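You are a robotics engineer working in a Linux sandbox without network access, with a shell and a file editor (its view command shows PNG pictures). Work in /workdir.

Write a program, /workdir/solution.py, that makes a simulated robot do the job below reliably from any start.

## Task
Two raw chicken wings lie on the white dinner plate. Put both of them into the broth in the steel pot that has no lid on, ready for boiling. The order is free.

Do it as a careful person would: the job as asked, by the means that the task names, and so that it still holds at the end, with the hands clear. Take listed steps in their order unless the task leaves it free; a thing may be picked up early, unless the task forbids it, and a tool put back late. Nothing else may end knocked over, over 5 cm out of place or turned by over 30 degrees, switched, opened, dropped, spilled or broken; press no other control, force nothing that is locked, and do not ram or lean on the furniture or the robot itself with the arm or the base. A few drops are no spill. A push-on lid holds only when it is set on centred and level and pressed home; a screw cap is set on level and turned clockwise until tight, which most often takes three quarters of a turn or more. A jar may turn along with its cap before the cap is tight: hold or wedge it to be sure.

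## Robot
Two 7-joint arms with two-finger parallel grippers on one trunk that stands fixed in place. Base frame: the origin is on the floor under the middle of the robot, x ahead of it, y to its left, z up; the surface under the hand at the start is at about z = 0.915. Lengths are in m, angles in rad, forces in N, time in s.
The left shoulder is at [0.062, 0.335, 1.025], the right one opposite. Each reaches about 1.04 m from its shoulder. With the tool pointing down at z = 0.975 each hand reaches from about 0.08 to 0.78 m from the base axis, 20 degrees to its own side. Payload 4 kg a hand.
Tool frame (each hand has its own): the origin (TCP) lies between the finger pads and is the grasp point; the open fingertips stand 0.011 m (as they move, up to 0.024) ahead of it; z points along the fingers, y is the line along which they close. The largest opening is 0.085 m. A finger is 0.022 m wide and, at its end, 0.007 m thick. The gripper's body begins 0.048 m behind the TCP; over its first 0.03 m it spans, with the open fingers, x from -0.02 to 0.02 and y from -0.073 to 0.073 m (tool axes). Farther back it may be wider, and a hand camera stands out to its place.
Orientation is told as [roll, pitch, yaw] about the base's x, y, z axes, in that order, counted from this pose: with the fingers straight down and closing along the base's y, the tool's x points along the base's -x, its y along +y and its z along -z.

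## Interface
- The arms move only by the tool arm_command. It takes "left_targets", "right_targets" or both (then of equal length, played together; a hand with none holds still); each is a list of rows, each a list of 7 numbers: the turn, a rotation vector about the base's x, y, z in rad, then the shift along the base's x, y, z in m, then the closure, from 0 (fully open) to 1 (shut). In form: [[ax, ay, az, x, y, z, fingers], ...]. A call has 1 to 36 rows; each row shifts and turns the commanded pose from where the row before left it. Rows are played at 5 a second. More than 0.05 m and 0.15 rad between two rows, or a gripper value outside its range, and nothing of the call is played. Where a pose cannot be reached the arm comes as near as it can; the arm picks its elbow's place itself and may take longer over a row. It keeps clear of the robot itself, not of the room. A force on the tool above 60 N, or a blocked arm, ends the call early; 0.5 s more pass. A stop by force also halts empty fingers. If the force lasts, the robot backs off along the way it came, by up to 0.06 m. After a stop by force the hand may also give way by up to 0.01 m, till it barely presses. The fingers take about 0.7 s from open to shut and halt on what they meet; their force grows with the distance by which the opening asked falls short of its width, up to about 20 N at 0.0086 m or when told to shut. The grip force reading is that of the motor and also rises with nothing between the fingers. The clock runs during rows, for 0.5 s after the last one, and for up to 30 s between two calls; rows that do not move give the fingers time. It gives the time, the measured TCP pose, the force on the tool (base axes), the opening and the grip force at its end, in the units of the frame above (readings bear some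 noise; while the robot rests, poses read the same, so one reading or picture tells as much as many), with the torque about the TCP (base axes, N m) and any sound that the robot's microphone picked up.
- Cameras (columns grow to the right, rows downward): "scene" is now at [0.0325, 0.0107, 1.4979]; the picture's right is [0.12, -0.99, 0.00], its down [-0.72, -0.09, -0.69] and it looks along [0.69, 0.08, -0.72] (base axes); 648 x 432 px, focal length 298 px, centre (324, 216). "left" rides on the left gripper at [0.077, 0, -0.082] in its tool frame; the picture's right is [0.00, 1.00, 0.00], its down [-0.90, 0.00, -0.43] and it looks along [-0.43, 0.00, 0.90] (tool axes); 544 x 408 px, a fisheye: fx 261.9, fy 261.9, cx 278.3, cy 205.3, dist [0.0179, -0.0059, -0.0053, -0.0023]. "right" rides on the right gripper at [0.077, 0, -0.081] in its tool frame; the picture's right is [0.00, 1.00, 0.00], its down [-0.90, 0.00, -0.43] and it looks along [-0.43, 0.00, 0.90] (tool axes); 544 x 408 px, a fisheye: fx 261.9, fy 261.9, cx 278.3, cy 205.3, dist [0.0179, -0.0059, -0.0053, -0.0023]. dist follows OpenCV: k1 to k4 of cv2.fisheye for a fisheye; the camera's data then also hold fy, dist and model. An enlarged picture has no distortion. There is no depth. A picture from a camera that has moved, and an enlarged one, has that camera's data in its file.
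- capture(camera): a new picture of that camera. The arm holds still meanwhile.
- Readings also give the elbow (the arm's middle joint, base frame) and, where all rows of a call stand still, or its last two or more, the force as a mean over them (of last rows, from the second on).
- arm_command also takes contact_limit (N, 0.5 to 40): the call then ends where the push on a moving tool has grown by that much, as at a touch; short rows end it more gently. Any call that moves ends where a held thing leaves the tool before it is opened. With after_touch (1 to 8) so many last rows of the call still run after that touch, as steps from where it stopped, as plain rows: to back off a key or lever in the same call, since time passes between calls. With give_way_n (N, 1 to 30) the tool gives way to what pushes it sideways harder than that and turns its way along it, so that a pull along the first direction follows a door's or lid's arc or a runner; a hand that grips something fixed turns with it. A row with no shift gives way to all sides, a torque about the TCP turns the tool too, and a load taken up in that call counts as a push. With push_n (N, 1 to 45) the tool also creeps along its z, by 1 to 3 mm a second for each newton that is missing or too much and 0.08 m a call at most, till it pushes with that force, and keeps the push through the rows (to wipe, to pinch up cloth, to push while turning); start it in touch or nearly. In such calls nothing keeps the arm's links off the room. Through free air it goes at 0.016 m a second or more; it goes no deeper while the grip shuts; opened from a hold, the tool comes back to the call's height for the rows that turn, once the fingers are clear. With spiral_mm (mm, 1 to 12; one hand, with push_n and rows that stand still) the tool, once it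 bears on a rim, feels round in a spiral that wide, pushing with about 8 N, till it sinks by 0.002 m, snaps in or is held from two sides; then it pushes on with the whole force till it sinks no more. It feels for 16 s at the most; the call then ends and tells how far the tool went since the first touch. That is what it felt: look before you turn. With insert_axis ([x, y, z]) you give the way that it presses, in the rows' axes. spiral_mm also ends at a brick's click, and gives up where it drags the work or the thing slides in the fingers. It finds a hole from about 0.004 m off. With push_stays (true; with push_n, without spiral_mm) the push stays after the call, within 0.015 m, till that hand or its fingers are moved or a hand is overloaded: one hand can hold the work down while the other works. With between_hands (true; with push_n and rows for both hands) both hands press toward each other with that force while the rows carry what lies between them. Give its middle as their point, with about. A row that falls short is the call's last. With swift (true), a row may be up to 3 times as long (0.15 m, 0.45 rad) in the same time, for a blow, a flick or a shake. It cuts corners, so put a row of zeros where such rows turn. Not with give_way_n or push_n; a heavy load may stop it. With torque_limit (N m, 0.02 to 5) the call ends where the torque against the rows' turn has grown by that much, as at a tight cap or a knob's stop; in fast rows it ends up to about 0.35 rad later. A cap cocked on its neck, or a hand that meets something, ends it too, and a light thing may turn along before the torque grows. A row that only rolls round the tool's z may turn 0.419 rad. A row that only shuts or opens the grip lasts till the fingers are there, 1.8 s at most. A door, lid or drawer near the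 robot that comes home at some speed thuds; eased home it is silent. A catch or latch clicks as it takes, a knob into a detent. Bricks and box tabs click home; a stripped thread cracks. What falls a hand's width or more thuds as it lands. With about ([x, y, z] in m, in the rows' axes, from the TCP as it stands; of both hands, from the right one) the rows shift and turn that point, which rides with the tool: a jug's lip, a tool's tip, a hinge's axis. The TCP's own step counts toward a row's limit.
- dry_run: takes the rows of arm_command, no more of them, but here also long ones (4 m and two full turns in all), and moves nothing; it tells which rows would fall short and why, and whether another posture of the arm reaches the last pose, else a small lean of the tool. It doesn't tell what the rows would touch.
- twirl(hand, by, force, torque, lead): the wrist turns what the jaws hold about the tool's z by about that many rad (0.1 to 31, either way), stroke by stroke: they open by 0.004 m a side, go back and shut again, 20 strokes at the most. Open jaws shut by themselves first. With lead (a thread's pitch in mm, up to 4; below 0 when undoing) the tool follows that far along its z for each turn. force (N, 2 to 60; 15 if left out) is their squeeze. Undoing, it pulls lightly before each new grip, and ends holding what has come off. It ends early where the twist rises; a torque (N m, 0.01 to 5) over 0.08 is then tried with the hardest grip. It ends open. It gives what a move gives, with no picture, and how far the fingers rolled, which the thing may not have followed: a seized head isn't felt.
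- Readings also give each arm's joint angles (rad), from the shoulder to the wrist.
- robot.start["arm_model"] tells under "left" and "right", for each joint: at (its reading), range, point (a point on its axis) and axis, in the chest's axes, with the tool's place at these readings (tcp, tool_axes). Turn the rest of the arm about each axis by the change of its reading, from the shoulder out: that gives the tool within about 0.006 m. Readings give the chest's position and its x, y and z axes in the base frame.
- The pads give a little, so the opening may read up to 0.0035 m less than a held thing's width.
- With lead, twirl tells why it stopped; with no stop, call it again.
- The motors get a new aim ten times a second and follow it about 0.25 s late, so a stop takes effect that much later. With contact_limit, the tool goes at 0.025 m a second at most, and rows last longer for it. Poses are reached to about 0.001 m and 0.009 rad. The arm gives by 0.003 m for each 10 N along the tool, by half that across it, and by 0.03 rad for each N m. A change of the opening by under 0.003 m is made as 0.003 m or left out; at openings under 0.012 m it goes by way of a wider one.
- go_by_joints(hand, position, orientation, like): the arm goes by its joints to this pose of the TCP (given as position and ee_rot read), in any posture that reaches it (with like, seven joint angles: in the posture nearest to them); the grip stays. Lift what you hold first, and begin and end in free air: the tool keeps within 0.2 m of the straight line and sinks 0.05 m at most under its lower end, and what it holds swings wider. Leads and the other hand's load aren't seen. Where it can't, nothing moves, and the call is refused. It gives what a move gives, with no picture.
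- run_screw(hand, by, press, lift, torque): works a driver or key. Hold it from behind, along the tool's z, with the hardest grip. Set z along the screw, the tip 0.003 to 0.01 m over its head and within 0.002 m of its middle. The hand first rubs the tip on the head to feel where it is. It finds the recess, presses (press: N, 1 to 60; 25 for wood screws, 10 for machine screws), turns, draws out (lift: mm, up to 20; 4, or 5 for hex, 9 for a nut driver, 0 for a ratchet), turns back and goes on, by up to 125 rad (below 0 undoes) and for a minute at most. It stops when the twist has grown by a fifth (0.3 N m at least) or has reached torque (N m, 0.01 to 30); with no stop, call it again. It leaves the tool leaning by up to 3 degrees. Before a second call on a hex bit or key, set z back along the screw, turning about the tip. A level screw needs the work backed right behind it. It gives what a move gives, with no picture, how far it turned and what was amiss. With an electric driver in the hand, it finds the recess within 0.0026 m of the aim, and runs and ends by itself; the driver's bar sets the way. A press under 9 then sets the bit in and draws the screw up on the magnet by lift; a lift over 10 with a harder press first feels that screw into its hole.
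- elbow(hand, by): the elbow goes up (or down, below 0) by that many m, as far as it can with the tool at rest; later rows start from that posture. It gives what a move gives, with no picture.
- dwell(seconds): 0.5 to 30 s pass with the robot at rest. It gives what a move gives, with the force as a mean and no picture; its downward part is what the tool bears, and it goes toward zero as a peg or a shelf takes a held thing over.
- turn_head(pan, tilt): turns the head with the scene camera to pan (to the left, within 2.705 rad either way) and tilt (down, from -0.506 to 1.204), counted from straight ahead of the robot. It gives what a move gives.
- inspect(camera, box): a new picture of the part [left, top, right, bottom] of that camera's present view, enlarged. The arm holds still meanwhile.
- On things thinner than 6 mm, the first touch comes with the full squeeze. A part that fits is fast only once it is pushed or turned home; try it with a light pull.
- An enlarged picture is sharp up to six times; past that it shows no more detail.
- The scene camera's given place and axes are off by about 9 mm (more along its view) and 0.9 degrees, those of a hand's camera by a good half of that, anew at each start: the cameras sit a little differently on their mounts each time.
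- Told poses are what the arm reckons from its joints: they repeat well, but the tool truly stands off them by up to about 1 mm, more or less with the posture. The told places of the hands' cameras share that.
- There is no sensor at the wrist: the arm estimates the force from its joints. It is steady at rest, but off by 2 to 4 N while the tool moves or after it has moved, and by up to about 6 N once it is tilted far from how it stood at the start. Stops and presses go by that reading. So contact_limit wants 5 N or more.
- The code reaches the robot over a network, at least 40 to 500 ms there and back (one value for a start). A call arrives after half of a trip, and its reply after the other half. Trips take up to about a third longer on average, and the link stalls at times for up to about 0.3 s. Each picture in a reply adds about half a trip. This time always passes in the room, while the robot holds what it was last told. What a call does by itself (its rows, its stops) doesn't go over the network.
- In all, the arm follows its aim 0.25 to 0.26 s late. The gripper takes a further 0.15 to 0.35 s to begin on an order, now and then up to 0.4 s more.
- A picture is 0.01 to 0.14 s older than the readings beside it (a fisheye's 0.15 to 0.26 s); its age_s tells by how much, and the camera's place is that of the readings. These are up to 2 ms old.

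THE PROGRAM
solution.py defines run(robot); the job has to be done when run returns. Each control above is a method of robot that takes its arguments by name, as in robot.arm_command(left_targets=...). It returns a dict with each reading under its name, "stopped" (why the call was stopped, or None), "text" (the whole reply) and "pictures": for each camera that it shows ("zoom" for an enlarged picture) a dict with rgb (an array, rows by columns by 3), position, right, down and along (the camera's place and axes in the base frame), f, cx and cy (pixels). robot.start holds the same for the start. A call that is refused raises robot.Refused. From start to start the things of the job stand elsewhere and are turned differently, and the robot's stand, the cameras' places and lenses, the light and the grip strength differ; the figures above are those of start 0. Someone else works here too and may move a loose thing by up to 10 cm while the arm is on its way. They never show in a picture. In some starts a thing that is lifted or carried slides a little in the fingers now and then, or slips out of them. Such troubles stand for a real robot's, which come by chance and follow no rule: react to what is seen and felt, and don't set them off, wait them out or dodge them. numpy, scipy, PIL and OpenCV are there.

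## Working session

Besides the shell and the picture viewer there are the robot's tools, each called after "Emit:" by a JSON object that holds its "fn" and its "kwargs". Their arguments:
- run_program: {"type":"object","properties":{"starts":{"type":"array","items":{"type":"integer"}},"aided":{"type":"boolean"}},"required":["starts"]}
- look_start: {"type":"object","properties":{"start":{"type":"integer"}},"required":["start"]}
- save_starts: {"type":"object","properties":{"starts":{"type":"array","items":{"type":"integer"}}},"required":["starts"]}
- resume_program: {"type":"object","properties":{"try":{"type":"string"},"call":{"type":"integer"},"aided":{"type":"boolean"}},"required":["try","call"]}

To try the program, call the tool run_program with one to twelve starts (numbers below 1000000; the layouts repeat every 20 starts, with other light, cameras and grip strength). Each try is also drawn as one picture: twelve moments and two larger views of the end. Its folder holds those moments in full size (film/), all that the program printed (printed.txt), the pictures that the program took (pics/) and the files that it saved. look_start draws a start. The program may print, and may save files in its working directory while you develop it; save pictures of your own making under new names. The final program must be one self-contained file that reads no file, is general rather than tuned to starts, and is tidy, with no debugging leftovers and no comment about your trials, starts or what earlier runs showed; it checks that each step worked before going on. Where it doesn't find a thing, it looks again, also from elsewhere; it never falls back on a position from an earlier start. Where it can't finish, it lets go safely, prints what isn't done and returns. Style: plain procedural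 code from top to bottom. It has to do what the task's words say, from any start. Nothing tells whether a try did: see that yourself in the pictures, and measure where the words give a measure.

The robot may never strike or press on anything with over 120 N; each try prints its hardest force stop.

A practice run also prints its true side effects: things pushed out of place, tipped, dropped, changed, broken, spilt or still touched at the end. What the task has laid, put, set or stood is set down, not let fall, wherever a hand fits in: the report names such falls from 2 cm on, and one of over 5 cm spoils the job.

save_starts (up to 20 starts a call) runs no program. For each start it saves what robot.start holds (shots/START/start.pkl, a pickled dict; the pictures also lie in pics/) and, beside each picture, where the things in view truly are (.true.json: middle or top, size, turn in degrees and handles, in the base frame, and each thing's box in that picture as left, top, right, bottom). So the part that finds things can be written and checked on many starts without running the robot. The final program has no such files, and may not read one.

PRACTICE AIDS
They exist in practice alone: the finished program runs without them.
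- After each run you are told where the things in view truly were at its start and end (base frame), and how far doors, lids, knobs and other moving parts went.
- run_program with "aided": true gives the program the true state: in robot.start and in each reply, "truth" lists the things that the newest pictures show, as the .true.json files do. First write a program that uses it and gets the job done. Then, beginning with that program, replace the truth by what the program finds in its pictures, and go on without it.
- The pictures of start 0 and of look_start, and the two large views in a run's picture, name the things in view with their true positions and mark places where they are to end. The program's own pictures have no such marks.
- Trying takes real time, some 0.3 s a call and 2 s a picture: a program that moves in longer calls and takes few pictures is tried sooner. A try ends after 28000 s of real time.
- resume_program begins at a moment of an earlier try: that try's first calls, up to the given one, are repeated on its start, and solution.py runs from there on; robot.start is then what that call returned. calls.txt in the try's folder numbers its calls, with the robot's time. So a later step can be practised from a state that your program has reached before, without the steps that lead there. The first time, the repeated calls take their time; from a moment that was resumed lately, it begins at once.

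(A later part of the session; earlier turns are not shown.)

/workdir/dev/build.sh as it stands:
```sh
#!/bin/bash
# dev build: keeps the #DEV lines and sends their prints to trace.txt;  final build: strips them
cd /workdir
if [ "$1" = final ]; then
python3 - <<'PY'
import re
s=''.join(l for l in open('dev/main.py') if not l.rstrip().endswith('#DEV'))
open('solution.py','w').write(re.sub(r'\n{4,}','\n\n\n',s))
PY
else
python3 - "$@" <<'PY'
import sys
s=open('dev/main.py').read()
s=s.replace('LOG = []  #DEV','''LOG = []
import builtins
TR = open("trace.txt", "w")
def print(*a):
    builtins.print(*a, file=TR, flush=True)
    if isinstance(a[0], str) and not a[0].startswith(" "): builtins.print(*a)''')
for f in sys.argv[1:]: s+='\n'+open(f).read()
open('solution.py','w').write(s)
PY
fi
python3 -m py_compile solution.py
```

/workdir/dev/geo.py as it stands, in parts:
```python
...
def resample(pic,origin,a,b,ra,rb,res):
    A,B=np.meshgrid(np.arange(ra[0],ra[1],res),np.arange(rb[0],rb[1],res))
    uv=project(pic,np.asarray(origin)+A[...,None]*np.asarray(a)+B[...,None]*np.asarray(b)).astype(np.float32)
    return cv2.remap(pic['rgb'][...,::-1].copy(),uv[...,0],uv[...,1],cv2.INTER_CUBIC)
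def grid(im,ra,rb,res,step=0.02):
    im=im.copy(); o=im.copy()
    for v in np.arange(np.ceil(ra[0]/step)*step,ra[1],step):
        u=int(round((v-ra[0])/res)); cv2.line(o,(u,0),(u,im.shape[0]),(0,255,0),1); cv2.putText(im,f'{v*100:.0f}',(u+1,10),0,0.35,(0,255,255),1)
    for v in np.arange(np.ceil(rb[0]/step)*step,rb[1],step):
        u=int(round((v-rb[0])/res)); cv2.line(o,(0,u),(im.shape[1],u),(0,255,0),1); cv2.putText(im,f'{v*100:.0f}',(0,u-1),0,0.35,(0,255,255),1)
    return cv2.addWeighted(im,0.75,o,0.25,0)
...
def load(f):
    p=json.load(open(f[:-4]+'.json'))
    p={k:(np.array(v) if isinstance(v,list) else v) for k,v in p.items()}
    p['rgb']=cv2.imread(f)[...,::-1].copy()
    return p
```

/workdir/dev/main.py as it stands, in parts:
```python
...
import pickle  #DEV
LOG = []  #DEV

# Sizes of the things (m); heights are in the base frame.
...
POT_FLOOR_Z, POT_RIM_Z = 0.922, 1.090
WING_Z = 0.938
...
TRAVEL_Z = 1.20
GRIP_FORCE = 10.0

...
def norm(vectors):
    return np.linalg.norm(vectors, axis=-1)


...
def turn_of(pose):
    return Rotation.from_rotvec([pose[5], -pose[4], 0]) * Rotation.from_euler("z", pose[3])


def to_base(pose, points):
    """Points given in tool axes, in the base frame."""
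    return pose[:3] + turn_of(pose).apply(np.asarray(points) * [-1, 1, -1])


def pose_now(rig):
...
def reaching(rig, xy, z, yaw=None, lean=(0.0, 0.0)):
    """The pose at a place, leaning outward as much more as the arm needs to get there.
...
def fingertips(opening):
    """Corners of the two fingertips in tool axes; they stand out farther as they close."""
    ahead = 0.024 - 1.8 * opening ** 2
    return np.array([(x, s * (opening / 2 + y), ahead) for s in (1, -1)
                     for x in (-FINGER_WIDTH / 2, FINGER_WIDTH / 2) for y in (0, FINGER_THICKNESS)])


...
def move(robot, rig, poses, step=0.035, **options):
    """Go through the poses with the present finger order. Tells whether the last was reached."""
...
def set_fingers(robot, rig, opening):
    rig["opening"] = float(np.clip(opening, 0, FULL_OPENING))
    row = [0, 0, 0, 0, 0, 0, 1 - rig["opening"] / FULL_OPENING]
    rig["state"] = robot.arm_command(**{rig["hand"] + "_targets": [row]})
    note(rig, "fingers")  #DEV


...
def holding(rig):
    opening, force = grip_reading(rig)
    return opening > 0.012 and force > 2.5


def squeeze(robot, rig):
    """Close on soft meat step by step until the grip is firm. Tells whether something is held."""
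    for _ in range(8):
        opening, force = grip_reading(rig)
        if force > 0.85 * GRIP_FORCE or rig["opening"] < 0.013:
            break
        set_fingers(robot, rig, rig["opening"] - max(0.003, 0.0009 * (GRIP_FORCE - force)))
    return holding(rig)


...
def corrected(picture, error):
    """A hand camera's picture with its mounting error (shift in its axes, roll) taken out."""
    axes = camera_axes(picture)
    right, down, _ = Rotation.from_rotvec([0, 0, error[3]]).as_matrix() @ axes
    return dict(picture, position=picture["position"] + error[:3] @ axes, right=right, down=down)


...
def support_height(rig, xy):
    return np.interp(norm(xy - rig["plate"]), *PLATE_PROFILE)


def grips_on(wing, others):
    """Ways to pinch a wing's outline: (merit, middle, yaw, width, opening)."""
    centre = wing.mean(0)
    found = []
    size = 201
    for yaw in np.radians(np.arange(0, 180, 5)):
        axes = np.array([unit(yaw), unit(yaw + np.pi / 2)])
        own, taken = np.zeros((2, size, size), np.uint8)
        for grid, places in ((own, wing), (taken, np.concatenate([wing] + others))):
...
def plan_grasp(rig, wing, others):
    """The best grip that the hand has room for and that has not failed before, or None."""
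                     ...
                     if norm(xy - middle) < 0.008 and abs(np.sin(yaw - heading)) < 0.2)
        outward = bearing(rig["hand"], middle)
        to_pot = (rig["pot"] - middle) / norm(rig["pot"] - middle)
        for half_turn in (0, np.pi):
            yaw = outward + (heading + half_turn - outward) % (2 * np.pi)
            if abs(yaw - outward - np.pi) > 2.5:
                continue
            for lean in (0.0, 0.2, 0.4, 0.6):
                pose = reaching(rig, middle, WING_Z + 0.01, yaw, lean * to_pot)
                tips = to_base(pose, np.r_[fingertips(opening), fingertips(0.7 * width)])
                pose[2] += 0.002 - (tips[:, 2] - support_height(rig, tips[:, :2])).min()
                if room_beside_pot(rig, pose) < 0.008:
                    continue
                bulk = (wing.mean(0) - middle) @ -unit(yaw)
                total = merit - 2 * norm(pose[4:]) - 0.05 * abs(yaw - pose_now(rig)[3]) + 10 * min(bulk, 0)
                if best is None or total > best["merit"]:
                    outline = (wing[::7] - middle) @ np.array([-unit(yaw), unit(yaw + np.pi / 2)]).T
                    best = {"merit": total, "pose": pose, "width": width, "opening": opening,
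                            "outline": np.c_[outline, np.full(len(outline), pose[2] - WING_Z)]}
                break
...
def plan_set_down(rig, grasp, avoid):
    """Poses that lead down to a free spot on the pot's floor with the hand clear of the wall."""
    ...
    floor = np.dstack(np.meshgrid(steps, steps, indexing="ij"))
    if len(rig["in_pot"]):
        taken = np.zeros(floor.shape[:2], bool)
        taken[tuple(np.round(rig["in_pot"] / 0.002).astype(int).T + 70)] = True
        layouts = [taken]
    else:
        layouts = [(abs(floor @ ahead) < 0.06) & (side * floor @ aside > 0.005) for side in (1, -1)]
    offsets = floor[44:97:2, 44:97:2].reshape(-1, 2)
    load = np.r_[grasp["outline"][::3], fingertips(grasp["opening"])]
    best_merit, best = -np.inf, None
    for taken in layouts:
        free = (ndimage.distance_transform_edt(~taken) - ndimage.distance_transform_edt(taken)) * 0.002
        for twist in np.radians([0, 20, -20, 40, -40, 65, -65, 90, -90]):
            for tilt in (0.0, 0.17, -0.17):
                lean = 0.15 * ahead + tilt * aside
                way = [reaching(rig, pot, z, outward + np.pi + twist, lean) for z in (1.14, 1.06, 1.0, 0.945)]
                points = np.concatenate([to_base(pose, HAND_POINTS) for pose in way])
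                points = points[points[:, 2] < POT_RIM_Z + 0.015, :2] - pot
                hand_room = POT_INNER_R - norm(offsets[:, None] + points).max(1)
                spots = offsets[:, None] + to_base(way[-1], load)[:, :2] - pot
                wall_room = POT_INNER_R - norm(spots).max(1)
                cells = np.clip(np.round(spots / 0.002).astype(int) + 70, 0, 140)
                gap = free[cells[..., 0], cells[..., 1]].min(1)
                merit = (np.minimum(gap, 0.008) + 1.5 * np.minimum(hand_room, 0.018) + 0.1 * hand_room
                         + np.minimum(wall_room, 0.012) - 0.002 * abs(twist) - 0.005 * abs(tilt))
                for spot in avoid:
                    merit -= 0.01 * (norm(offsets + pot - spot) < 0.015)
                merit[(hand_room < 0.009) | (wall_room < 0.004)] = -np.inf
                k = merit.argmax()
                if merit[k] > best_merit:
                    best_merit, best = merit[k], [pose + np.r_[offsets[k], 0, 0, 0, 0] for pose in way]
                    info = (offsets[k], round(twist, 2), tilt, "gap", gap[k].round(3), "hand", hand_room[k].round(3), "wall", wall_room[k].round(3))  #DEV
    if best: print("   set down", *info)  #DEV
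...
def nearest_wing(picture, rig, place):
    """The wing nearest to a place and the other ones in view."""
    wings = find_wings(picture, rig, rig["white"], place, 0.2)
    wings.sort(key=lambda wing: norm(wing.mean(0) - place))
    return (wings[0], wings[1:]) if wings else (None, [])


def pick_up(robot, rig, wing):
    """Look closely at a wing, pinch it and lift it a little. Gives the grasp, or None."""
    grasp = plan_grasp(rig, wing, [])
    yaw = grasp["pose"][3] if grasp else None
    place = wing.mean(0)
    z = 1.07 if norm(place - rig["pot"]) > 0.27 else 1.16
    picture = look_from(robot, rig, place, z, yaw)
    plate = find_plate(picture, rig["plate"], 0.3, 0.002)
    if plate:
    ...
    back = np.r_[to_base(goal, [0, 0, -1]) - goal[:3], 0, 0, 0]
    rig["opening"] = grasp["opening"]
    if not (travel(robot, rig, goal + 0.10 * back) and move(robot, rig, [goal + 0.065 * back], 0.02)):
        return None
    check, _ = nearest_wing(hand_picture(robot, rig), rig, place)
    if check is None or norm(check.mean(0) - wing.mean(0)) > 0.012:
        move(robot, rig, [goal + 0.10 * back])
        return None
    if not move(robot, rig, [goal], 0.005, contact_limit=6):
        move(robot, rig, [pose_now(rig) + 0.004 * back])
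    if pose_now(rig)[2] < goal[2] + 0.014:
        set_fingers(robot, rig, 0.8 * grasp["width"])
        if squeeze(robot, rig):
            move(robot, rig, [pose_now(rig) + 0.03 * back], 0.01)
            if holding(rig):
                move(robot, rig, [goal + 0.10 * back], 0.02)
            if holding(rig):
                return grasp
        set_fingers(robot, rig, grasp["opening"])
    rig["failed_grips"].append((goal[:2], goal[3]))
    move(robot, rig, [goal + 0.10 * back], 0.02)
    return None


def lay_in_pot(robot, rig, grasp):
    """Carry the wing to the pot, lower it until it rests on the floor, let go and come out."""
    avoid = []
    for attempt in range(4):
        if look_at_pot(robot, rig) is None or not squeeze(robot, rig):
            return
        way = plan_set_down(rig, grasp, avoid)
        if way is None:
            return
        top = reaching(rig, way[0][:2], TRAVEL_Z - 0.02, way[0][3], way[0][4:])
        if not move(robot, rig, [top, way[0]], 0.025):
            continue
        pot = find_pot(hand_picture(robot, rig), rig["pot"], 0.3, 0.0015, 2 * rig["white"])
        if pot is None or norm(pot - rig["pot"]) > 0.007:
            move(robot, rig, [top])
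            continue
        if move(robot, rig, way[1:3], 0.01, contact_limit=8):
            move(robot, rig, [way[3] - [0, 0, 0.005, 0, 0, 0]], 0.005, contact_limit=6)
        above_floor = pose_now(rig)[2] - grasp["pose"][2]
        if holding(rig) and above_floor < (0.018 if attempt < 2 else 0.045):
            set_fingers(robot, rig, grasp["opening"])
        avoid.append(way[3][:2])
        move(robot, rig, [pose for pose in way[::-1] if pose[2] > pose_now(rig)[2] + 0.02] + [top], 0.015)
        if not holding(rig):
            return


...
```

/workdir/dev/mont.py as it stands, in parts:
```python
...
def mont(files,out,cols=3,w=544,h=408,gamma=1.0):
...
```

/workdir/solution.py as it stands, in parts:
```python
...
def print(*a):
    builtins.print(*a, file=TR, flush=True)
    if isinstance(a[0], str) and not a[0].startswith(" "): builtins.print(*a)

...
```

```bash
cd /workdir && ls runs runs/007_start20 && cat runs/007_start20/trace.txt | cut -c1-220; cat dev/mont.py dev/geo.py
```

```text
runs:
002_start1
003_start0
004_start0
005_start0
006_start1
006_start15
006_start17
006_start19
006_start3
006_start4
007_start20

runs/007_start20:
calls.txt
film
film.png
log.pkl
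pics
printed.txt
solution.py
trace.txt
   plate ring 0.65 [0.379 0.009] [175. 143. 110.]
   pot ring 0.57 [0.706 0.171] 0.2
18.9 move [ 3.510e-01  3.700e-02  1.150e+00  2.349e+00 -2.000e-03  2.000e-03] [-1.0, -0.5, 0.5] 0.085 0.0853 0.1  
   plate ring 0.82 [ 0.363 -0.019] [227. 178. 131.]
20.9 move [ 0.396 -0.057  1.05   2.288 -0.    -0.007] [-1.0, 0.2, 2.6] 0.085 0.0853 0.2  
   camera [ 2.  -0.5 -6.5  0. ] 0.27
25.7 move [ 0.672  0.18   1.2    2.899  0.359 -0.089] [-0.5, -0.6, 2.2] 0.085 0.0853 0.0  
   pot ring 0.56 [0.682 0.132] 0.14
27.1 move [ 0.649  0.142  1.2    2.838  0.334 -0.102] [-0.6, 0.9, 2.3] 0.085 0.0853 0.1  
   pot ring 0.5 [0.684 0.13 ] 0.14
   in pot []
30.1 move [0.336 0.011 1.15  2.279 0.005 0.005] [-0.8, 0.6, 0.6] 0.085 0.0853 0.2  
   plate ring 0.96 [ 0.361 -0.021] [216. 168. 125.]
   blob [ 0.312 -0.023] 47 0.087 [-0.12, 0.22, 0.19]
   blob [ 0.415 -0.02 ] 45 0.11 [-0.11, 0.2, 0.17]
   grasp 8.74 [3.270e-01 1.000e-03 9.470e-01 1.571e+00 0.000e+00 0.000e+00] 0.044 0.056
32.6 move [ 0.313  0.018  1.07   1.571 -0.007  0.002] [-1.6, -0.4, 3.0] 0.085 0.0853 0.0  
   plate ring 0.76 [ 0.361 -0.023] [229. 179. 134.]
   blob [0.172 0.059] 33 0.101 [-0.74, 0.12, 0.14]
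   blob [ 0.312 -0.024] 46 0.088 [-0.03, 0.23, 0.19]
   blob [ 0.414 -0.021] 44 0.111 [-0.01, 0.2, 0.17]
   grasp 9.04 [ 0.326 -0.002  0.947  1.571  0.     0.   ] 0.043 0.0555
34.4 move [ 0.326 -0.003  1.047  1.572  0.    -0.004] [-1.4, 1.1, 0.5] 0.0555 0.0551 0.1  
35.5 move [ 0.326 -0.002  1.012  1.574 -0.002 -0.004] [-1.8, 0.7, 1.1] 0.0555 0.0551 0.1  
   blob [ 0.312 -0.024] 46 0.089 [-0.1, 0.23, 0.2]
   blob [ 0.413 -0.021] 44 0.113 [-0.11, 0.2, 0.16]
39.3 move [ 0.326 -0.002  0.946  1.573 -0.     0.005] [-0.9, 0.3, 3.7] 0.0555 0.0551 0.1  
40.6 fingers [ 0.326 -0.002  0.946  1.574 -0.     0.003] [-0.8, 0.2, 4.5] 0.0344 0.0356 2.4  
41.7 fingers [ 0.326 -0.002  0.947  1.574 -0.     0.003] [-0.9, 0.1, 5.0] 0.0276 0.0308 10.0  
43.2 move [ 0.326 -0.002  0.976  1.574 -0.     0.005] [-1.6, -0.6, -0.6] 0.0276 0.0305 9.1  
44.6 move [ 0.326 -0.003  1.048  1.564  0.002  0.002] [-1.3, -0.7, 0.3] 0.0276 0.0305 8.0  
48.9 move [ 0.651  0.142  1.2    2.836  0.336 -0.106] [1.0, -0.3, -0.4] 0.0276 0.0305 8.8  
   pot ring 0.49 [0.68 0.13] 0.1
   set down [-0.016 -0.024] 0.35 -0.17 gap 0.002 hand 0.017 wall 0.028
51.4 move [ 0.664  0.106  1.14   3.177  0.227 -0.259] [-0.5, -0.4, 0.5] 0.0276 0.0305 8.5  
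   pot ring 0.41 [0.682 0.132] 0.09
58.0 move [ 0.665  0.106  0.999  3.178  0.092 -0.206] [-1.4, -1.5, 1.4] 0.0276 0.0305 7.9  
61.3 move [ 0.664  0.107  0.948  3.179  0.085 -0.205] [-0.8, -0.2, 1.8] 0.0276 0.0305 8.5 stopped in row 12 (left hand): the force on the tool changed by as much as was asked; the commanded pose now l 
62.8 fingers [ 0.664  0.107  0.948  3.179  0.085 -0.205] [-0.7, 0.0, 0.9] 0.0555 0.0556 0.1  
67.1 move [ 0.665  0.107  1.18   3.18   0.277 -0.273] [0.8, 0.3, 1.2] 0.0555 0.0556 0.0  
68.6 move [ 0.647  0.141  1.2    2.834  0.339 -0.108] [-0.4, -0.3, 0.7] 0.085 0.0853 0.0  
   pot ring 0.47 [0.682 0.132] 0.16
   in pot [(array([0.686, 0.095]), 35)]
71.8 move [3.350e-01 7.000e-03 1.150e+00 2.279e+00 1.000e-03 3.000e-03] [-1.8, 0.8, 1.7] 0.085 0.0853 0.1  
   plate ring 0.95 [ 0.363 -0.021] [241. 189. 141.]
   blob [ 0.416 -0.02 ] 45 0.111 [-0.1, 0.2, 0.16]
   grasp 10.73 [ 0.416 -0.02   0.953  1.658  0.     0.   ] 0.056 0.072
74.1 move [ 4.120e-01  2.100e-02  1.070e+00  1.649e+00 -5.000e-03  1.000e-03] [-1.3, 0.1, 2.3] 0.085 0.0853 0.1  
   plate ring 0.76 [ 0.361 -0.023] [236. 184. 136.]
   blob [ 0.415 -0.02 ] 45 0.112 [-0.14, 0.2, 0.17]
   blob [ 0.591 -0.108] 49 0.102 [-0.07, 0.24, 0.03]
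   grasp 10.72 [ 0.417 -0.015  0.956  1.92   0.     0.   ] 0.057 0.073
75.8 move [ 0.417 -0.015  1.056  1.923 -0.002  0.005] [-0.7, -1.2, 2.4] 0.073 0.0732 0.1  
76.9 move [ 0.417 -0.015  1.021  1.923  0.009 -0.004] [-0.1, -0.1, 0.8] 0.073 0.0732 0.1  
   blob [ 0.415 -0.019] 48 0.116 [-0.21, 0.2, 0.17]
   blob [ 0.59  -0.096] 33 0.068 [-0.07, 0.2, 0.03]
80.8 move [ 4.180e-01 -1.500e-02  9.560e-01  1.922e+00 -1.000e-03 -4.000e-03] [0.0, 0.8, 1.7] 0.073 0.0732 0.0  
82.2 fingers [ 4.170e-01 -1.600e-02  9.580e-01  1.922e+00 -1.000e-03  3.000e-03] [-1.1, 0.0, 3.2] 0.0456 0.0464 2.5  
83.5 fingers [ 4.170e-01 -1.600e-02  9.580e-01  1.922e+00 -1.000e-03  3.000e-03] [-1.4, 0.3, 4.4] 0.0389 0.0413 8.3  
84.6 fingers [ 0.417 -0.016  0.958  1.92  -0.003  0.002] [-1.3, 0.4, 4.6] 0.0358 0.0397 9.3  
86.1 move [ 4.180e-01 -1.500e-02  9.860e-01  1.922e+00 -1.000e-03  3.000e-03] [-1.3, 0.1, 0.2] 0.0358 0.0359 0.1 stopped in row 4 (left hand): the held thing left the tool; the commanded pose is now the measured one 
87.6 fingers [ 4.180e-01 -1.500e-02  9.860e-01  1.922e+00 -1.000e-03  3.000e-03] [-1.3, 0.0, 0.2] 0.073 0.0732 0.1  
89.1 move [ 4.160e-01 -1.500e-02  1.056e+00  1.920e+00 -1.000e-03  3.000e-03] [-1.3, -0.3, 2.3] 0.073 0.0732 0.1  
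90.7 move [ 0.336  0.007  1.15   2.276  0.    -0.004] [0.3, -1.6, 2.4] 0.085 0.0853 0.1  
   plate ring 0.95 [ 0.363 -0.021] [235. 183. 137.]
   blob [ 0.414 -0.011] 44 0.11 [-0.11, 0.2, 0.17]
   grasp 10.9 [ 0.414 -0.007  0.954  1.92   0.     0.   ] 0.054 0.07
92.7 move [ 4.010e-01  2.600e-02  1.069e+00  1.918e+00 -1.000e-03  2.000e-03] [-0.7, -0.6, 2.1] 0.085 0.0853 0.1  
   plate ring 0.77 [ 0.361 -0.021] [225. 175. 130.]
   blob [ 0.413 -0.011] 45 0.11 [-0.17, 0.2, 0.18]
   grasp 10.7 [ 0.414 -0.006  0.954  2.007  0.     0.   ] 0.056 0.072
94.7 move [ 4.140e-01 -6.000e-03  1.055e+00  2.007e+00  2.000e-03 -4.000e-03] [-1.9, -0.9, 3.2] 0.072 0.0721 0.0  
95.8 move [ 0.413 -0.006  1.019  2.007  0.     0.   ] [-3.5, -0.4, 1.9] 0.072 0.0721 0.1  
   blob [ 0.412 -0.01 ] 46 0.115 [-0.21, 0.21, 0.18]
   blob [ 0.59  -0.082] 19 0.051 [-0.06, 0.18, 0.03]
99.5 move [ 0.413 -0.006  0.954  2.007  0.     0.   ] [-2.9, -0.4, 0.9] 0.072 0.0721 0.1  
100.9 fingers [ 0.413 -0.006  0.955  2.007  0.     0.   ] [-3.2, -0.7, 2.0] 0.0448 0.0459 2.9  
102.0 fingers [ 4.130e-01 -6.000e-03  9.560e-01  2.007e+00 -2.000e-03 -1.000e-03] [-3.6, -0.5, 2.5] 0.0384 0.0413 8.6  
103.5 move [ 0.413 -0.006  0.985  2.007  0.     0.   ] [-3.1, -0.8, 1.0] 0.0384 0.0405 6.3  
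104.6 move [ 4.140e-01 -6.000e-03  1.016e+00  2.007e+00  1.000e-03 -2.000e-03] [-1.4, 1.3, 0.3] 0.0384 0.0381 0.1 stopped in row 2 (left hand): the held thing left the tool; the commanded pose is now the measured one 
106.1 fingers [ 0.414 -0.006  1.016  2.007  0.     0.   ] [-1.8, 1.0, 0.4] 0.072 0.0721 0.0  
107.1 move [ 4.140e-01 -6.000e-03  1.054e+00  2.007e+00  1.000e-03 -2.000e-03] [-2.0, -0.6, 1.4] 0.072 0.0721 0.1  
108.6 move [3.350e-01 9.000e-03 1.149e+00 2.278e+00 2.000e-03 1.000e-03] [-1.5, 1.0, 2.1] 0.085 0.0853 0.1  
   plate ring 0.95 [ 0.361 -0.021] [233. 182. 136.]
   blob [ 0.409 -0.01 ] 44 0.11 [-0.12, 0.2, 0.17]
   grasp 10.49 [ 0.406 -0.     0.953  2.094  0.     0.   ] 0.056 0.072
110.3 move [ 0.39   0.026  1.071  2.101 -0.006  0.   ] [-1.7, -0.8, 1.0] 0.085 0.0853 0.1  
   plate ring 0.81 [ 0.361 -0.021] [212. 165. 122.]
   blob [ 0.409 -0.01 ] 45 0.11 [-0.22, 0.21, 0.17]
   grasp 10.39 [ 0.406 -0.     0.953  2.094  0.     0.   ] 0.057 0.073
111.8 move [ 4.060e-01 -1.000e-03  1.052e+00  2.093e+00  3.000e-03  2.000e-03] [-1.4, -0.2, 2.0] 0.073 0.0732 0.0  
112.9 move [0.407 0.    1.019 2.093 0.004 0.   ] [-1.8, 0.4, 1.7] 0.073 0.0732 0.0  
   blob [ 0.407 -0.009] 46 0.114 [-0.17, 0.21, 0.18]
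116.8 move [ 4.060e-01 -0.000e+00  9.530e-01  2.093e+00 -5.000e-03 -1.000e-03] [-1.2, -0.3, 1.2] 0.073 0.0732 0.1  
118.2 fingers [ 4.060e-01 -0.000e+00  9.530e-01  2.093e+00 -5.000e-03 -1.000e-03] [-1.4, -0.3, 1.9] 0.0456 0.0473 3.5  
119.5 fingers [ 4.060e-01 -0.000e+00  9.540e-01  2.093e+00 -5.000e-03 -1.000e-03] [-1.4, -0.2, 2.3] 0.0398 0.0424 8.0  
120.8 fingers [ 4.060e-01 -1.000e-03  9.530e-01  2.093e+00 -5.000e-03 -1.000e-03] [-1.4, -0.4, 3.2] 0.0367 0.04 10.7  
122.3 move [ 4.060e-01 -0.000e+00  9.830e-01  2.093e+00 -5.000e-03 -1.000e-03] [0.2, -0.3, -0.9] 0.0367 0.0392 9.1  
123.8 move [ 4.060e-01 -0.000e+00  1.053e+00  2.093e+00 -5.000e-03 -1.000e-03] [-2.2, -0.2, 0.6] 0.0367 0.0392 9.1  
127.6 move [ 0.649  0.144  1.199  2.837  0.338 -0.102] [0.1, 0.7, 1.3] 0.0367 0.0392 8.6  
   pot ring 0.48 [0.679 0.13 ] 0.09
   set down [0.012 0.028] -0.35 0.17 gap 0.002 hand 0.015 wall 0.036
130.0 move [0.691 0.159 1.14  2.48  0.335 0.071] [-0.3, 0.4, 1.2] 0.0367 0.0392 8.9  
   pot ring 0.46 [0.682 0.13 ] 0.08
136.6 move [0.691 0.159 1.    2.476 0.191 0.114] [-1.9, -0.4, 0.7] 0.0367 0.0392 8.2  
139.7 move [0.691 0.158 0.953 2.485 0.193 0.115] [0.3, 0.3, 4.1] 0.0367 0.0397 9.5 stopped in row 12 (left hand): the force on the tool changed by as much as was asked; the commanded pose now l 
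141.1 fingers [0.691 0.158 0.952 2.485 0.192 0.117] [0.1, 0.5, 2.3] 0.073 0.0737 0.1  
145.4 move [0.69  0.159 1.18  2.481 0.404 0.055] [-0.2, 1.3, 2.9] 0.073 0.0737 0.0  
146.9 move [ 0.646  0.141  1.2    2.833  0.336 -0.105] [-0.3, 0.1, 1.4] 0.085 0.0853 0.1  
   pot ring 0.47 [0.68 0.13] 0.19
   in pot [(array([0.681, 0.091]), 36), (array([0.704, 0.156]), 40)]
150.1 move [ 3.800e-01  3.300e-01  1.200e+00  3.137e+00  2.000e-03 -1.000e-02] [-1.2, -1.0, 0.4] 0.085 0.0853 0.2  
Both wings lie in the broth.
import sys, cv2, numpy as np
def mont(files,out,cols=3,w=544,h=408,gamma=1.0):
    ims=[]
    for f in files:
        im=cv2.imread(f) if isinstance(f,str) else f
        s=min(w/im.shape[1],h/im.shape[0])
        im=cv2.resize(im,None,fx=s,fy=s,interpolation=cv2.INTER_AREA if s<1 else cv2.INTER_CUBIC)
        if gamma!=1: im=(255*(im/255.)**gamma).astype(np.uint8)
        c=np.zeros((h,w,3),np.uint8); c[:im.shape[0],:im.shape[1]]=im[:h,:w]
        if isinstance(f,str): cv2.putText(c,'/'.join(f.split('/')[-3::2]),(3,12),0,0.4,(0,255,255),1)
        ims.append(c)
    while len(ims)%cols: ims.append(ims[0]*0)
    cv2.imwrite(out,np.vstack([np.hstack(ims[i:i+cols]) for i in range(0,len(ims),cols)]))
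if __name__=='__main__':
    mont(sys.argv[5:],sys.argv[1],int(sys.argv[2]),int(sys.argv[3]),int(sys.argv[3])*3//4,float(sys.argv[4]))
import numpy as np, cv2
from scipy.spatial.transform import Rotation as Rot
DOWN=np.diag([-1.,1,-1])
def toolR(rpy): return Rot.from_euler('xyz',rpy).as_matrix()@DOWN
def project(pic,P):
    P=np.asarray(P,float)-pic['position']
    x,y,z=P@pic['right'],P@pic['down'],P@pic['along']
    if pic.get('model')=='fisheye':
        r=np.hypot(x,y)+1e-12; t=np.arctan2(r,z); k=pic['dist']
        td=t*(1+k[0]*t**2+k[1]*t**4+k[2]*t**6+k[3]*t**8)
        return np.stack([pic['cx']+pic['f']*td*x/r,pic['cy']+pic['fy']*td*y/r],-1)
    return np.stack([pic['cx']+pic['f']*x/z,pic['cy']+pic['f']*y/z],-1)
def resample(pic,origin,a,b,ra,rb,res):
    A,B=np.meshgrid(np.arange(ra[0],ra[1],res),np.arange(rb[0],rb[1],res))
    uv=project(pic,np.asarray(origin)+A[...,None]*np.asarray(a)+B[...,None]*np.asarray(b)).astype(np.float32)
    return cv2.remap(pic['rgb'][...,::-1].copy(),uv[...,0],uv[...,1],cv2.INTER_CUBIC)
def grid(im,ra,rb,res,step=0.02):
    im=im.copy(); o=im.copy()
    for v in np.arange(np.ceil(ra[0]/step)*step,ra[1],step):
        u=int(round((v-ra[0])/res)); cv2.line(o,(u,0),(u,im.shape[0]),(0,255,0),1); cv2.putText(im,f'{v*100:.0f}',(u+1,10),0,0.35,(0,255,255),1)
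    for v in np.arange(np.ceil(rb[0]/step)*step,rb[1],step):
        u=int(round((v-rb[0])/res)); cv2.line(o,(0,u),(im.shape[1],u),(0,255,0),1); cv2.putText(im,f'{v*100:.0f}',(0,u-1),0,0.35,(0,255,255),1)
    return cv2.addWeighted(im,0.75,o,0.25,0)
def gam(im,g=0.6): return (255*(im/255.)**g).astype(np.uint8)
import json
def load(f):
    p=json.load(open(f[:-4]+'.json'))
    p={k:(np.array(v) if isinstance(v,list) else v) for k,v in p.items()}
    p['rgb']=cv2.imread(f)[...,::-1].copy()
    return p
```

```bash
cd /workdir && cat > dev/shape.py <<'E'
import pickle,sys,numpy as np,cv2
sys.path.insert(0,'dev')
from geo import *
from mont import mont
L=pickle.load(open('runs/007_start20/log.pkl','rb'))
ims=[]
for i,(p,rig,pose) in enumerate(L):
    print(i,pose.round(3))
for i in (5,6,11,12,14,15):
    p=L[i][0]
    im=resample(p,[0,0,0.938],[0,-1,0],[-1,0,0],(-0.08,0.12),(-0.48,-0.25),0.0004)
    ims.append(grid(im,(-0.08,0.12),(-0.48,-0.25),0.0004))
mont(ims,'dev/o.png',3,500,575)
E
python3 dev/shape.py; cat runs/007_start20/printed.txt; python3 -c "
import json;d=json.load(open('shots/0/pics/000_left.true.json'));print(json.dumps(d)[:1500])"
```

```text
0 [ 3.510e-01  3.700e-02  1.150e+00  2.349e+00 -2.000e-03  2.000e-03]
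1 [ 0.396 -0.057  1.05   2.288 -0.    -0.007]
2 [ 0.672  0.18   1.2    2.899  0.359 -0.089]
3 [ 0.649  0.142  1.2    2.838  0.334 -0.102]
4 [0.336 0.011 1.15  2.279 0.005 0.005]
5 [ 0.313  0.018  1.07   1.571 -0.007  0.002]
6 [ 0.326 -0.002  1.012  1.574 -0.002 -0.004]
7 [ 0.651  0.142  1.2    2.836  0.336 -0.106]
8 [ 0.664  0.106  1.14   3.177  0.227 -0.259]
9 [ 0.647  0.141  1.2    2.834  0.339 -0.108]
10 [3.350e-01 7.000e-03 1.150e+00 2.279e+00 1.000e-03 3.000e-03]
11 [ 4.120e-01  2.100e-02  1.070e+00  1.649e+00 -5.000e-03  1.000e-03]
12 [ 0.417 -0.015  1.021  1.923  0.009 -0.004]
13 [ 0.336  0.007  1.15   2.276  0.    -0.004]
14 [ 4.010e-01  2.600e-02  1.069e+00  1.918e+00 -1.000e-03  2.000e-03]
15 [ 0.413 -0.006  1.019  2.007  0.     0.   ]
16 [3.350e-01 9.000e-03 1.149e+00 2.278e+00 2.000e-03 1.000e-03]
17 [ 0.39   0.026  1.071  2.101 -0.006  0.   ]
18 [0.407 0.    1.019 2.093 0.004 0.   ]
19 [ 0.649  0.144  1.199  2.837  0.338 -0.102]
20 [0.691 0.159 1.14  2.48  0.335 0.071]
21 [ 0.646  0.141  1.2    2.833  0.336 -0.105]
Both wings lie in the broth.
{"time_s": 0.0, "things": [{"name": "chicken wing", "centre": [0.414, -0.02, 0.938], "corners": [[0.425, -0.078, 0.934], [0.431, 0.017, 0.933], [0.387, 0.021, 0.938], [0.416, -0.079, 0.932]], "top_z": 0.96, "box": [131, 168, 182, 198]}, {"name": "stock pot", "centre": [0.68, 0.133, 1.003], "size": [0.255, 0.32, 0.175], "yaw": -90.0, "tilt": 0, "foot_top_z": [0.915, 1.09], "handles": [[0.83, 0.15, 1.057], [0.53, 0.116, 1.057]], "box": [166, 248, 315, 381]}, {"name": "chicken wing", "centre": [0.317, -0.022, 0.936], "corners": [[0.342, -0.053, 0.933], [0.32, 0.023, 0.944], [0.271, -0.014, 0.936], [0.333, -0.066, 0.933]], "top_z": 0.956, "box": [129, 97, 178, 150]}, {"name": "foam meat tray", "centre": [0.623, -0.181, 0.938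], "size": [0.35, 0.232, 0.045], "yaw": -97.0, "tilt": 0, "foot_top_z": [0.915, 0.96], "box": [49, 221, 187, 321]}, {"name": "soaked meat pad", "centre": [0.622, -0.183, 0.922], "corners": [[0.708, -0.068, 0.925], [0.566, -0.041, 0.921], [0.529, -0.297, 0.921], [0.669, -0.32, 0.928]], "top_z": 0.928, "own_corners": [[0.566, -0.041, 0.921], [0.529, -0.297, 0.921], [0.669, -0.32, 0.928], [0.708, -0.068, 0.925]], "lies_open": 1.0, "box": [73, 230, 155, 291]}, {"name": "dinner plate", "centre": [0.36, -0.02, 0.927], "size": [0.27, 0.266, 0.025], "yaw": -90.0, "tilt": 0, "foot_top_z": [0.915, 0.94], "box": [90, 69, 231, 225]}, {"name": "tongs", "centre": [0.656, -0.545, 0.93], "size": [0.269, 0.045, 0.03], "yaw": 0.0, "tilt": 0, "foot_top_z": [0.915, 0.945], "handl
```

View /workdir/dev/o.png

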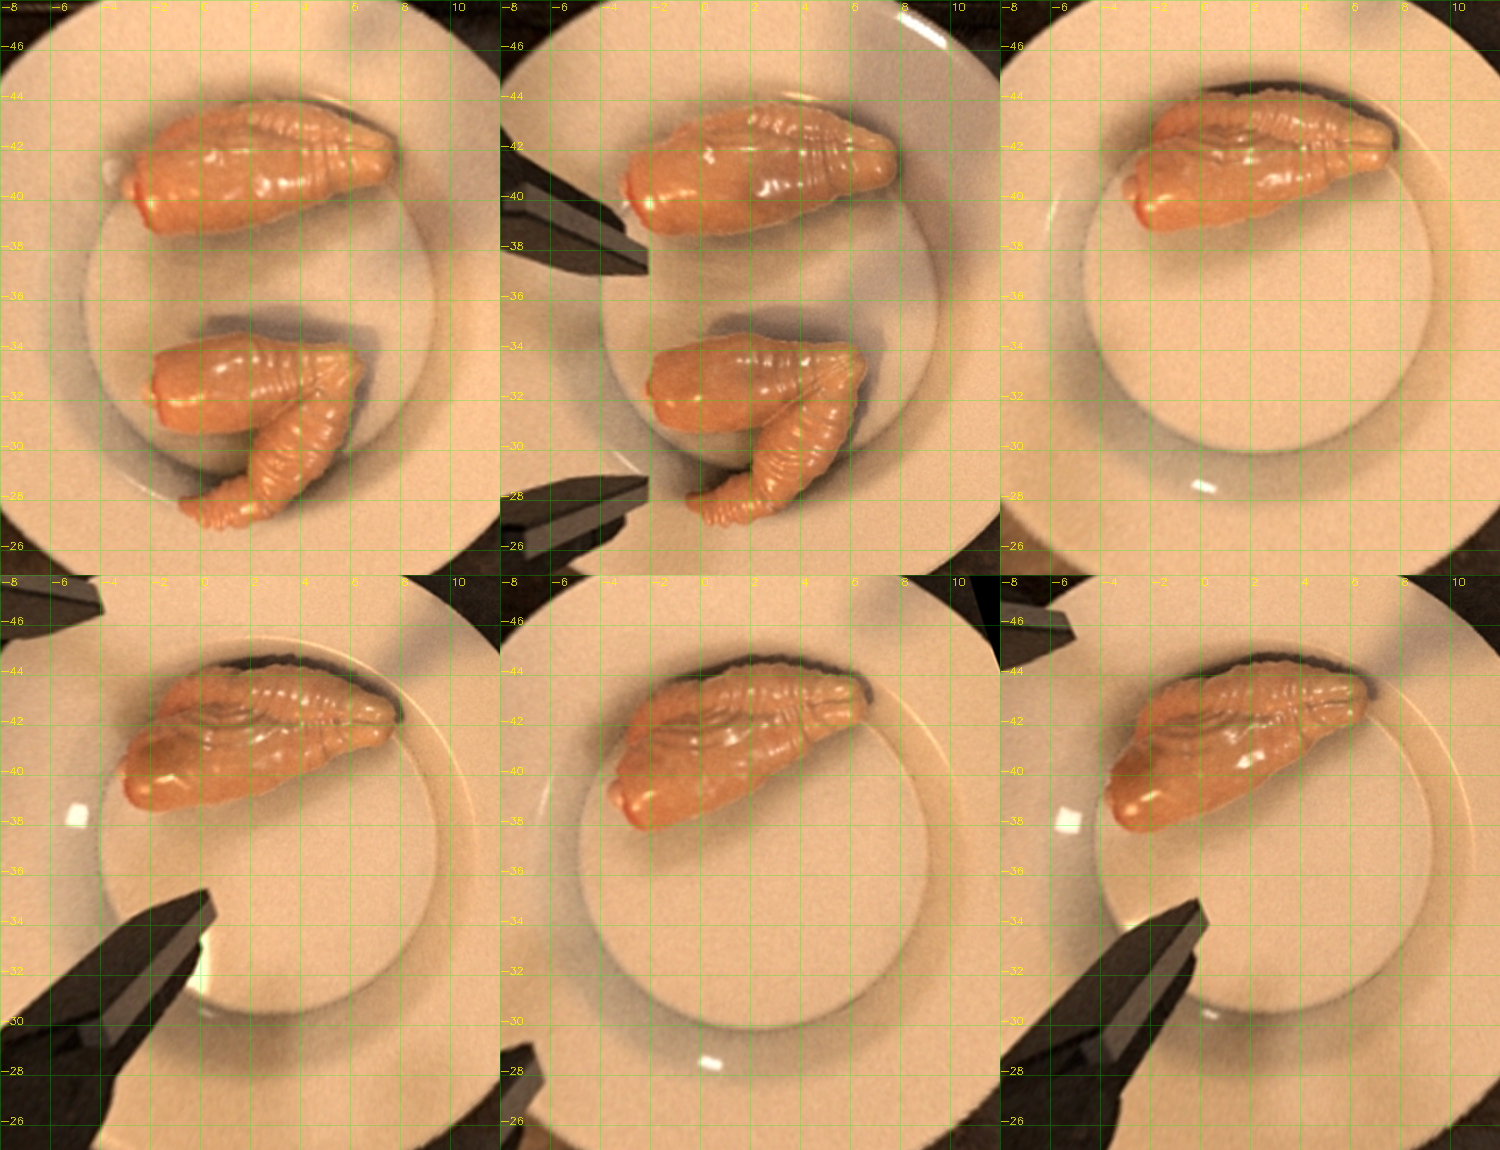

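```bash
cd /workdir && cp dev/main.py dev/main_v1.py && python3 - <<'E'
s=open('dev/main.py').read()
s=s.replace('''def grips_on(wing, others):''','''def lowered(rig, pose, opening, width):
    """The pose at the height where the closing fingertips just clear the plate or the counter."""
    tips = to_base(pose, np.r_[fingertips(opening), fingertips(0.7 * width)])
    return pose + [0, 0, 0.002 - (tips[:, 2] - support_height(rig, tips[:, :2])).min(), 0, 0, 0]


def grips_on(wing, others):''')
s=s.replace('''                pose = reaching(rig, middle, WING_Z + 0.01, yaw, lean * to_pot)
                tips = to_base(pose, np.r_[fingertips(opening), fingertips(0.7 * width)])
                pose[2] += 0.002 - (tips[:, 2] - support_height(rig, tips[:, :2])).min()
''','''                pose = lowered(rig, reaching(rig, middle, WING_Z + 0.01, yaw, lean * to_pot), opening, width)
''')
s=s.replace('''def pick_up(robot, rig, wing):''','''def lower_to(robot, rig, goal):
    """Go down gently and ease off at a touch. Tells whether the fingers got low enough to grip."""
    if not move(robot, rig, [goal], 0.005, contact_limit=6):
        move(robot, rig, [pose_now(rig) + [0, 0, 0.004, 0, 0, 0]])
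    return pose_now(rig)[2] < goal[2] + 0.014


def draw_off_wall(robot, rig, grasp):
    """Where the plate's wall keeps the fingers high, slide the wing inward and reach deeper round it."""
    here, opening = pose_now(rig), min(grasp["opening"], grasp["width"] + 0.006)
    inward = np.r_[rig["plate"] - here[:2], 0, 0, 0, 0] / norm(rig["plate"] - here[:2])
    options = [lowered(rig, here + shift * inward, opening, grasp["width"]) for shift in np.arange(9) * 0.005]
    deep = min(options, key=lambda pose: pose[2] + 0.1 * norm(pose[:2] - here[:2]))
    if deep[2] < here[2] - 0.005:
        set_fingers(robot, rig, 0.85 * grasp["width"])
        move(robot, rig, [np.r_[deep[:2], here[2:]]], 0.005)
        set_fingers(robot, rig, opening)
        lower_to(robot, rig, deep)


def pick_up(robot, rig, wing):''')
s=s.replace('''    if not move(robot, rig, [goal], 0.005, contact_limit=6):
        move(robot, rig, [pose_now(rig) + 0.004 * back])
    if pose_now(rig)[2] < goal[2] + 0.014:
        set_fingers(robot, rig, 0.8 * grasp["width"])
        if squeeze(robot, rig):
            move(robot, rig, [pose_now(rig) + 0.03 * back], 0.01)
            if holding(rig):
                move(robot, rig, [goal + 0.10 * back], 0.02)
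            if holding(rig):
                return grasp
        set_fingers(robot, rig, grasp["opening"])
    rig["failed_grips"].append((goal[:2], goal[3]))
    move(robot, rig, [goal + 0.10 * back], 0.02)
    return None
''','''    if lower_to(robot, rig, goal):
        draw_off_wall(robot, rig, grasp)
        set_fingers(robot, rig, 0.8 * grasp["width"])
        for lift in (0.025, 0.075):
            if squeeze(robot, rig):
                move(robot, rig, [pose_now(rig) + lift * back], lift / 4)
        if squeeze(robot, rig):
            return grasp
        set_fingers(robot, rig, grasp["opening"])
    rig["failed_grips"].append((goal[:2], goal[3]))
    move(robot, rig, [goal + 0.10 * back], 0.02)
    return None
''')
s=s.replace('''        if force > 0.85 * GRIP_FORCE or rig["opening"] < 0.013:''','''        if force > 0.8 * GRIP_FORCE or rig["opening"] < 0.013:''')
s=s.replace('GRIP_FORCE = 10.0','GRIP_FORCE = 13.0')
s=s.replace('''            for tilt in (0.0, 0.17, -0.17):''','''            for tilt in (0.0, 0.15, -0.15, 0.28, -0.28):''')
s=s.replace('''merit = (np.minimum(gap, 0.008) + 1.5 * np.minimum(hand_room, 0.018) + 0.1 * hand_room
                         + np.minimum(wall_room, 0.012) - 0.002 * abs(twist) - 0.005 * abs(tilt))''','''merit = (np.minimum(gap, 0.010) + 1.5 * np.minimum(hand_room, 0.016) + 0.1 * hand_room
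                         + np.minimum(wall_room, 0.012) - 0.005 * abs(twist) - 0.005 * abs(tilt))''')
s=s.replace('''load = np.r_[grasp["outline"][::3], fingertips(grasp["opening"])]''','''load = np.r_[grasp["outline"][::3], fingertips(grasp["width"] + 0.004)]''')
s=s.replace('''        above_floor = pose_now(rig)[2] - grasp["pose"][2]
        if holding(rig) and above_floor < (0.018 if attempt < 2 else 0.045):
            set_fingers(robot, rig, grasp["opening"])
''','''        if holding(rig) and pose_now(rig)[2] < POT_FLOOR_Z + (0.045 if attempt < 2 else 0.07):
            set_fingers(robot, rig, grasp["width"] + 0.008)
''')
s=s.replace('LOG = []  #DEV','LOG = []  #DEV\nnp.set_printoptions(suppress=True, linewidth=200)  #DEV')
open('dev/main.py','w').write(s)
E
cat > dev/off1.py <<'E'
import pickle,sys,time,numpy as np
exec(open('dev/main.py').read())
L=pickle.load(open('runs/007_start20/log.pkl','rb'))
def st(rig,pose):
    rig['state']={'left_position':pose[:3],'left_ee_rot':turn_of(pose).as_euler('xyz')}
for i,j in((5,7),(11,19)):
    p,rig,pose=L[i]; st(rig,pose); p=corrected(p,rig['camera_error'])
    w,o=nearest_wing(p,rig,np.array([0.31,-0.02]) if i==5 else np.array([0.41,-0.02]))
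    g=plan_grasp(rig,w,o)
    rig=L[j][1]; t=time.time(); plan_set_down(rig,g,[]); print(time.time()-t)
E
python3 dev/off1.py
```

```text
   blob [0.172 0.059] 33 0.101 [-0.74, 0.12, 0.14]
   blob [ 0.312 -0.024] 46 0.088 [-0.03, 0.23, 0.19]
   blob [ 0.414 -0.021] 44 0.112 [-0.01, 0.2, 0.17]
   grasp 9.08 [ 0.326 -0.     0.947  1.571  0.     0.   ] 0.042 0.055
   set down [-0.016 -0.024] 0.0 -0.28 gap 0.01 hand 0.019 wall 0.025
0.4548780918121338
   blob [ 0.415 -0.02 ] 45 0.112 [-0.14, 0.2, 0.17]
   blob [ 0.588 -0.107] 43 0.102 [-0.07, 0.24, 0.03]
   grasp 10.63 [ 0.415 -0.02   0.953  1.571  0.     0.   ] 0.057 0.073
   set down [0.008 0.032] 0.0 0.28 gap 0.012 hand 0.016 wall 0.038
0.22548246383666992
```

```bash
cd /workdir && python3 - <<'E'
s=open('dev/main.py').read()
s=s.replace('''        for lift in (0.025, 0.075):
            if squeeze(robot, rig):
                move(robot, rig, [pose_now(rig) + lift * back], lift / 4)
        if squeeze(robot, rig):
            return grasp
''','''        squeeze(robot, rig)
        for lift in (0.025, 0.075):
            if holding(rig) and squeeze(robot, rig):
                move(robot, rig, [pose_now(rig) + lift * back], lift / 4)
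        if holding(rig) and squeeze(robot, rig):
            return grasp
''')
open('dev/main.py','w').write(s)
E
dev/build.sh
```

```text
(no output)
```

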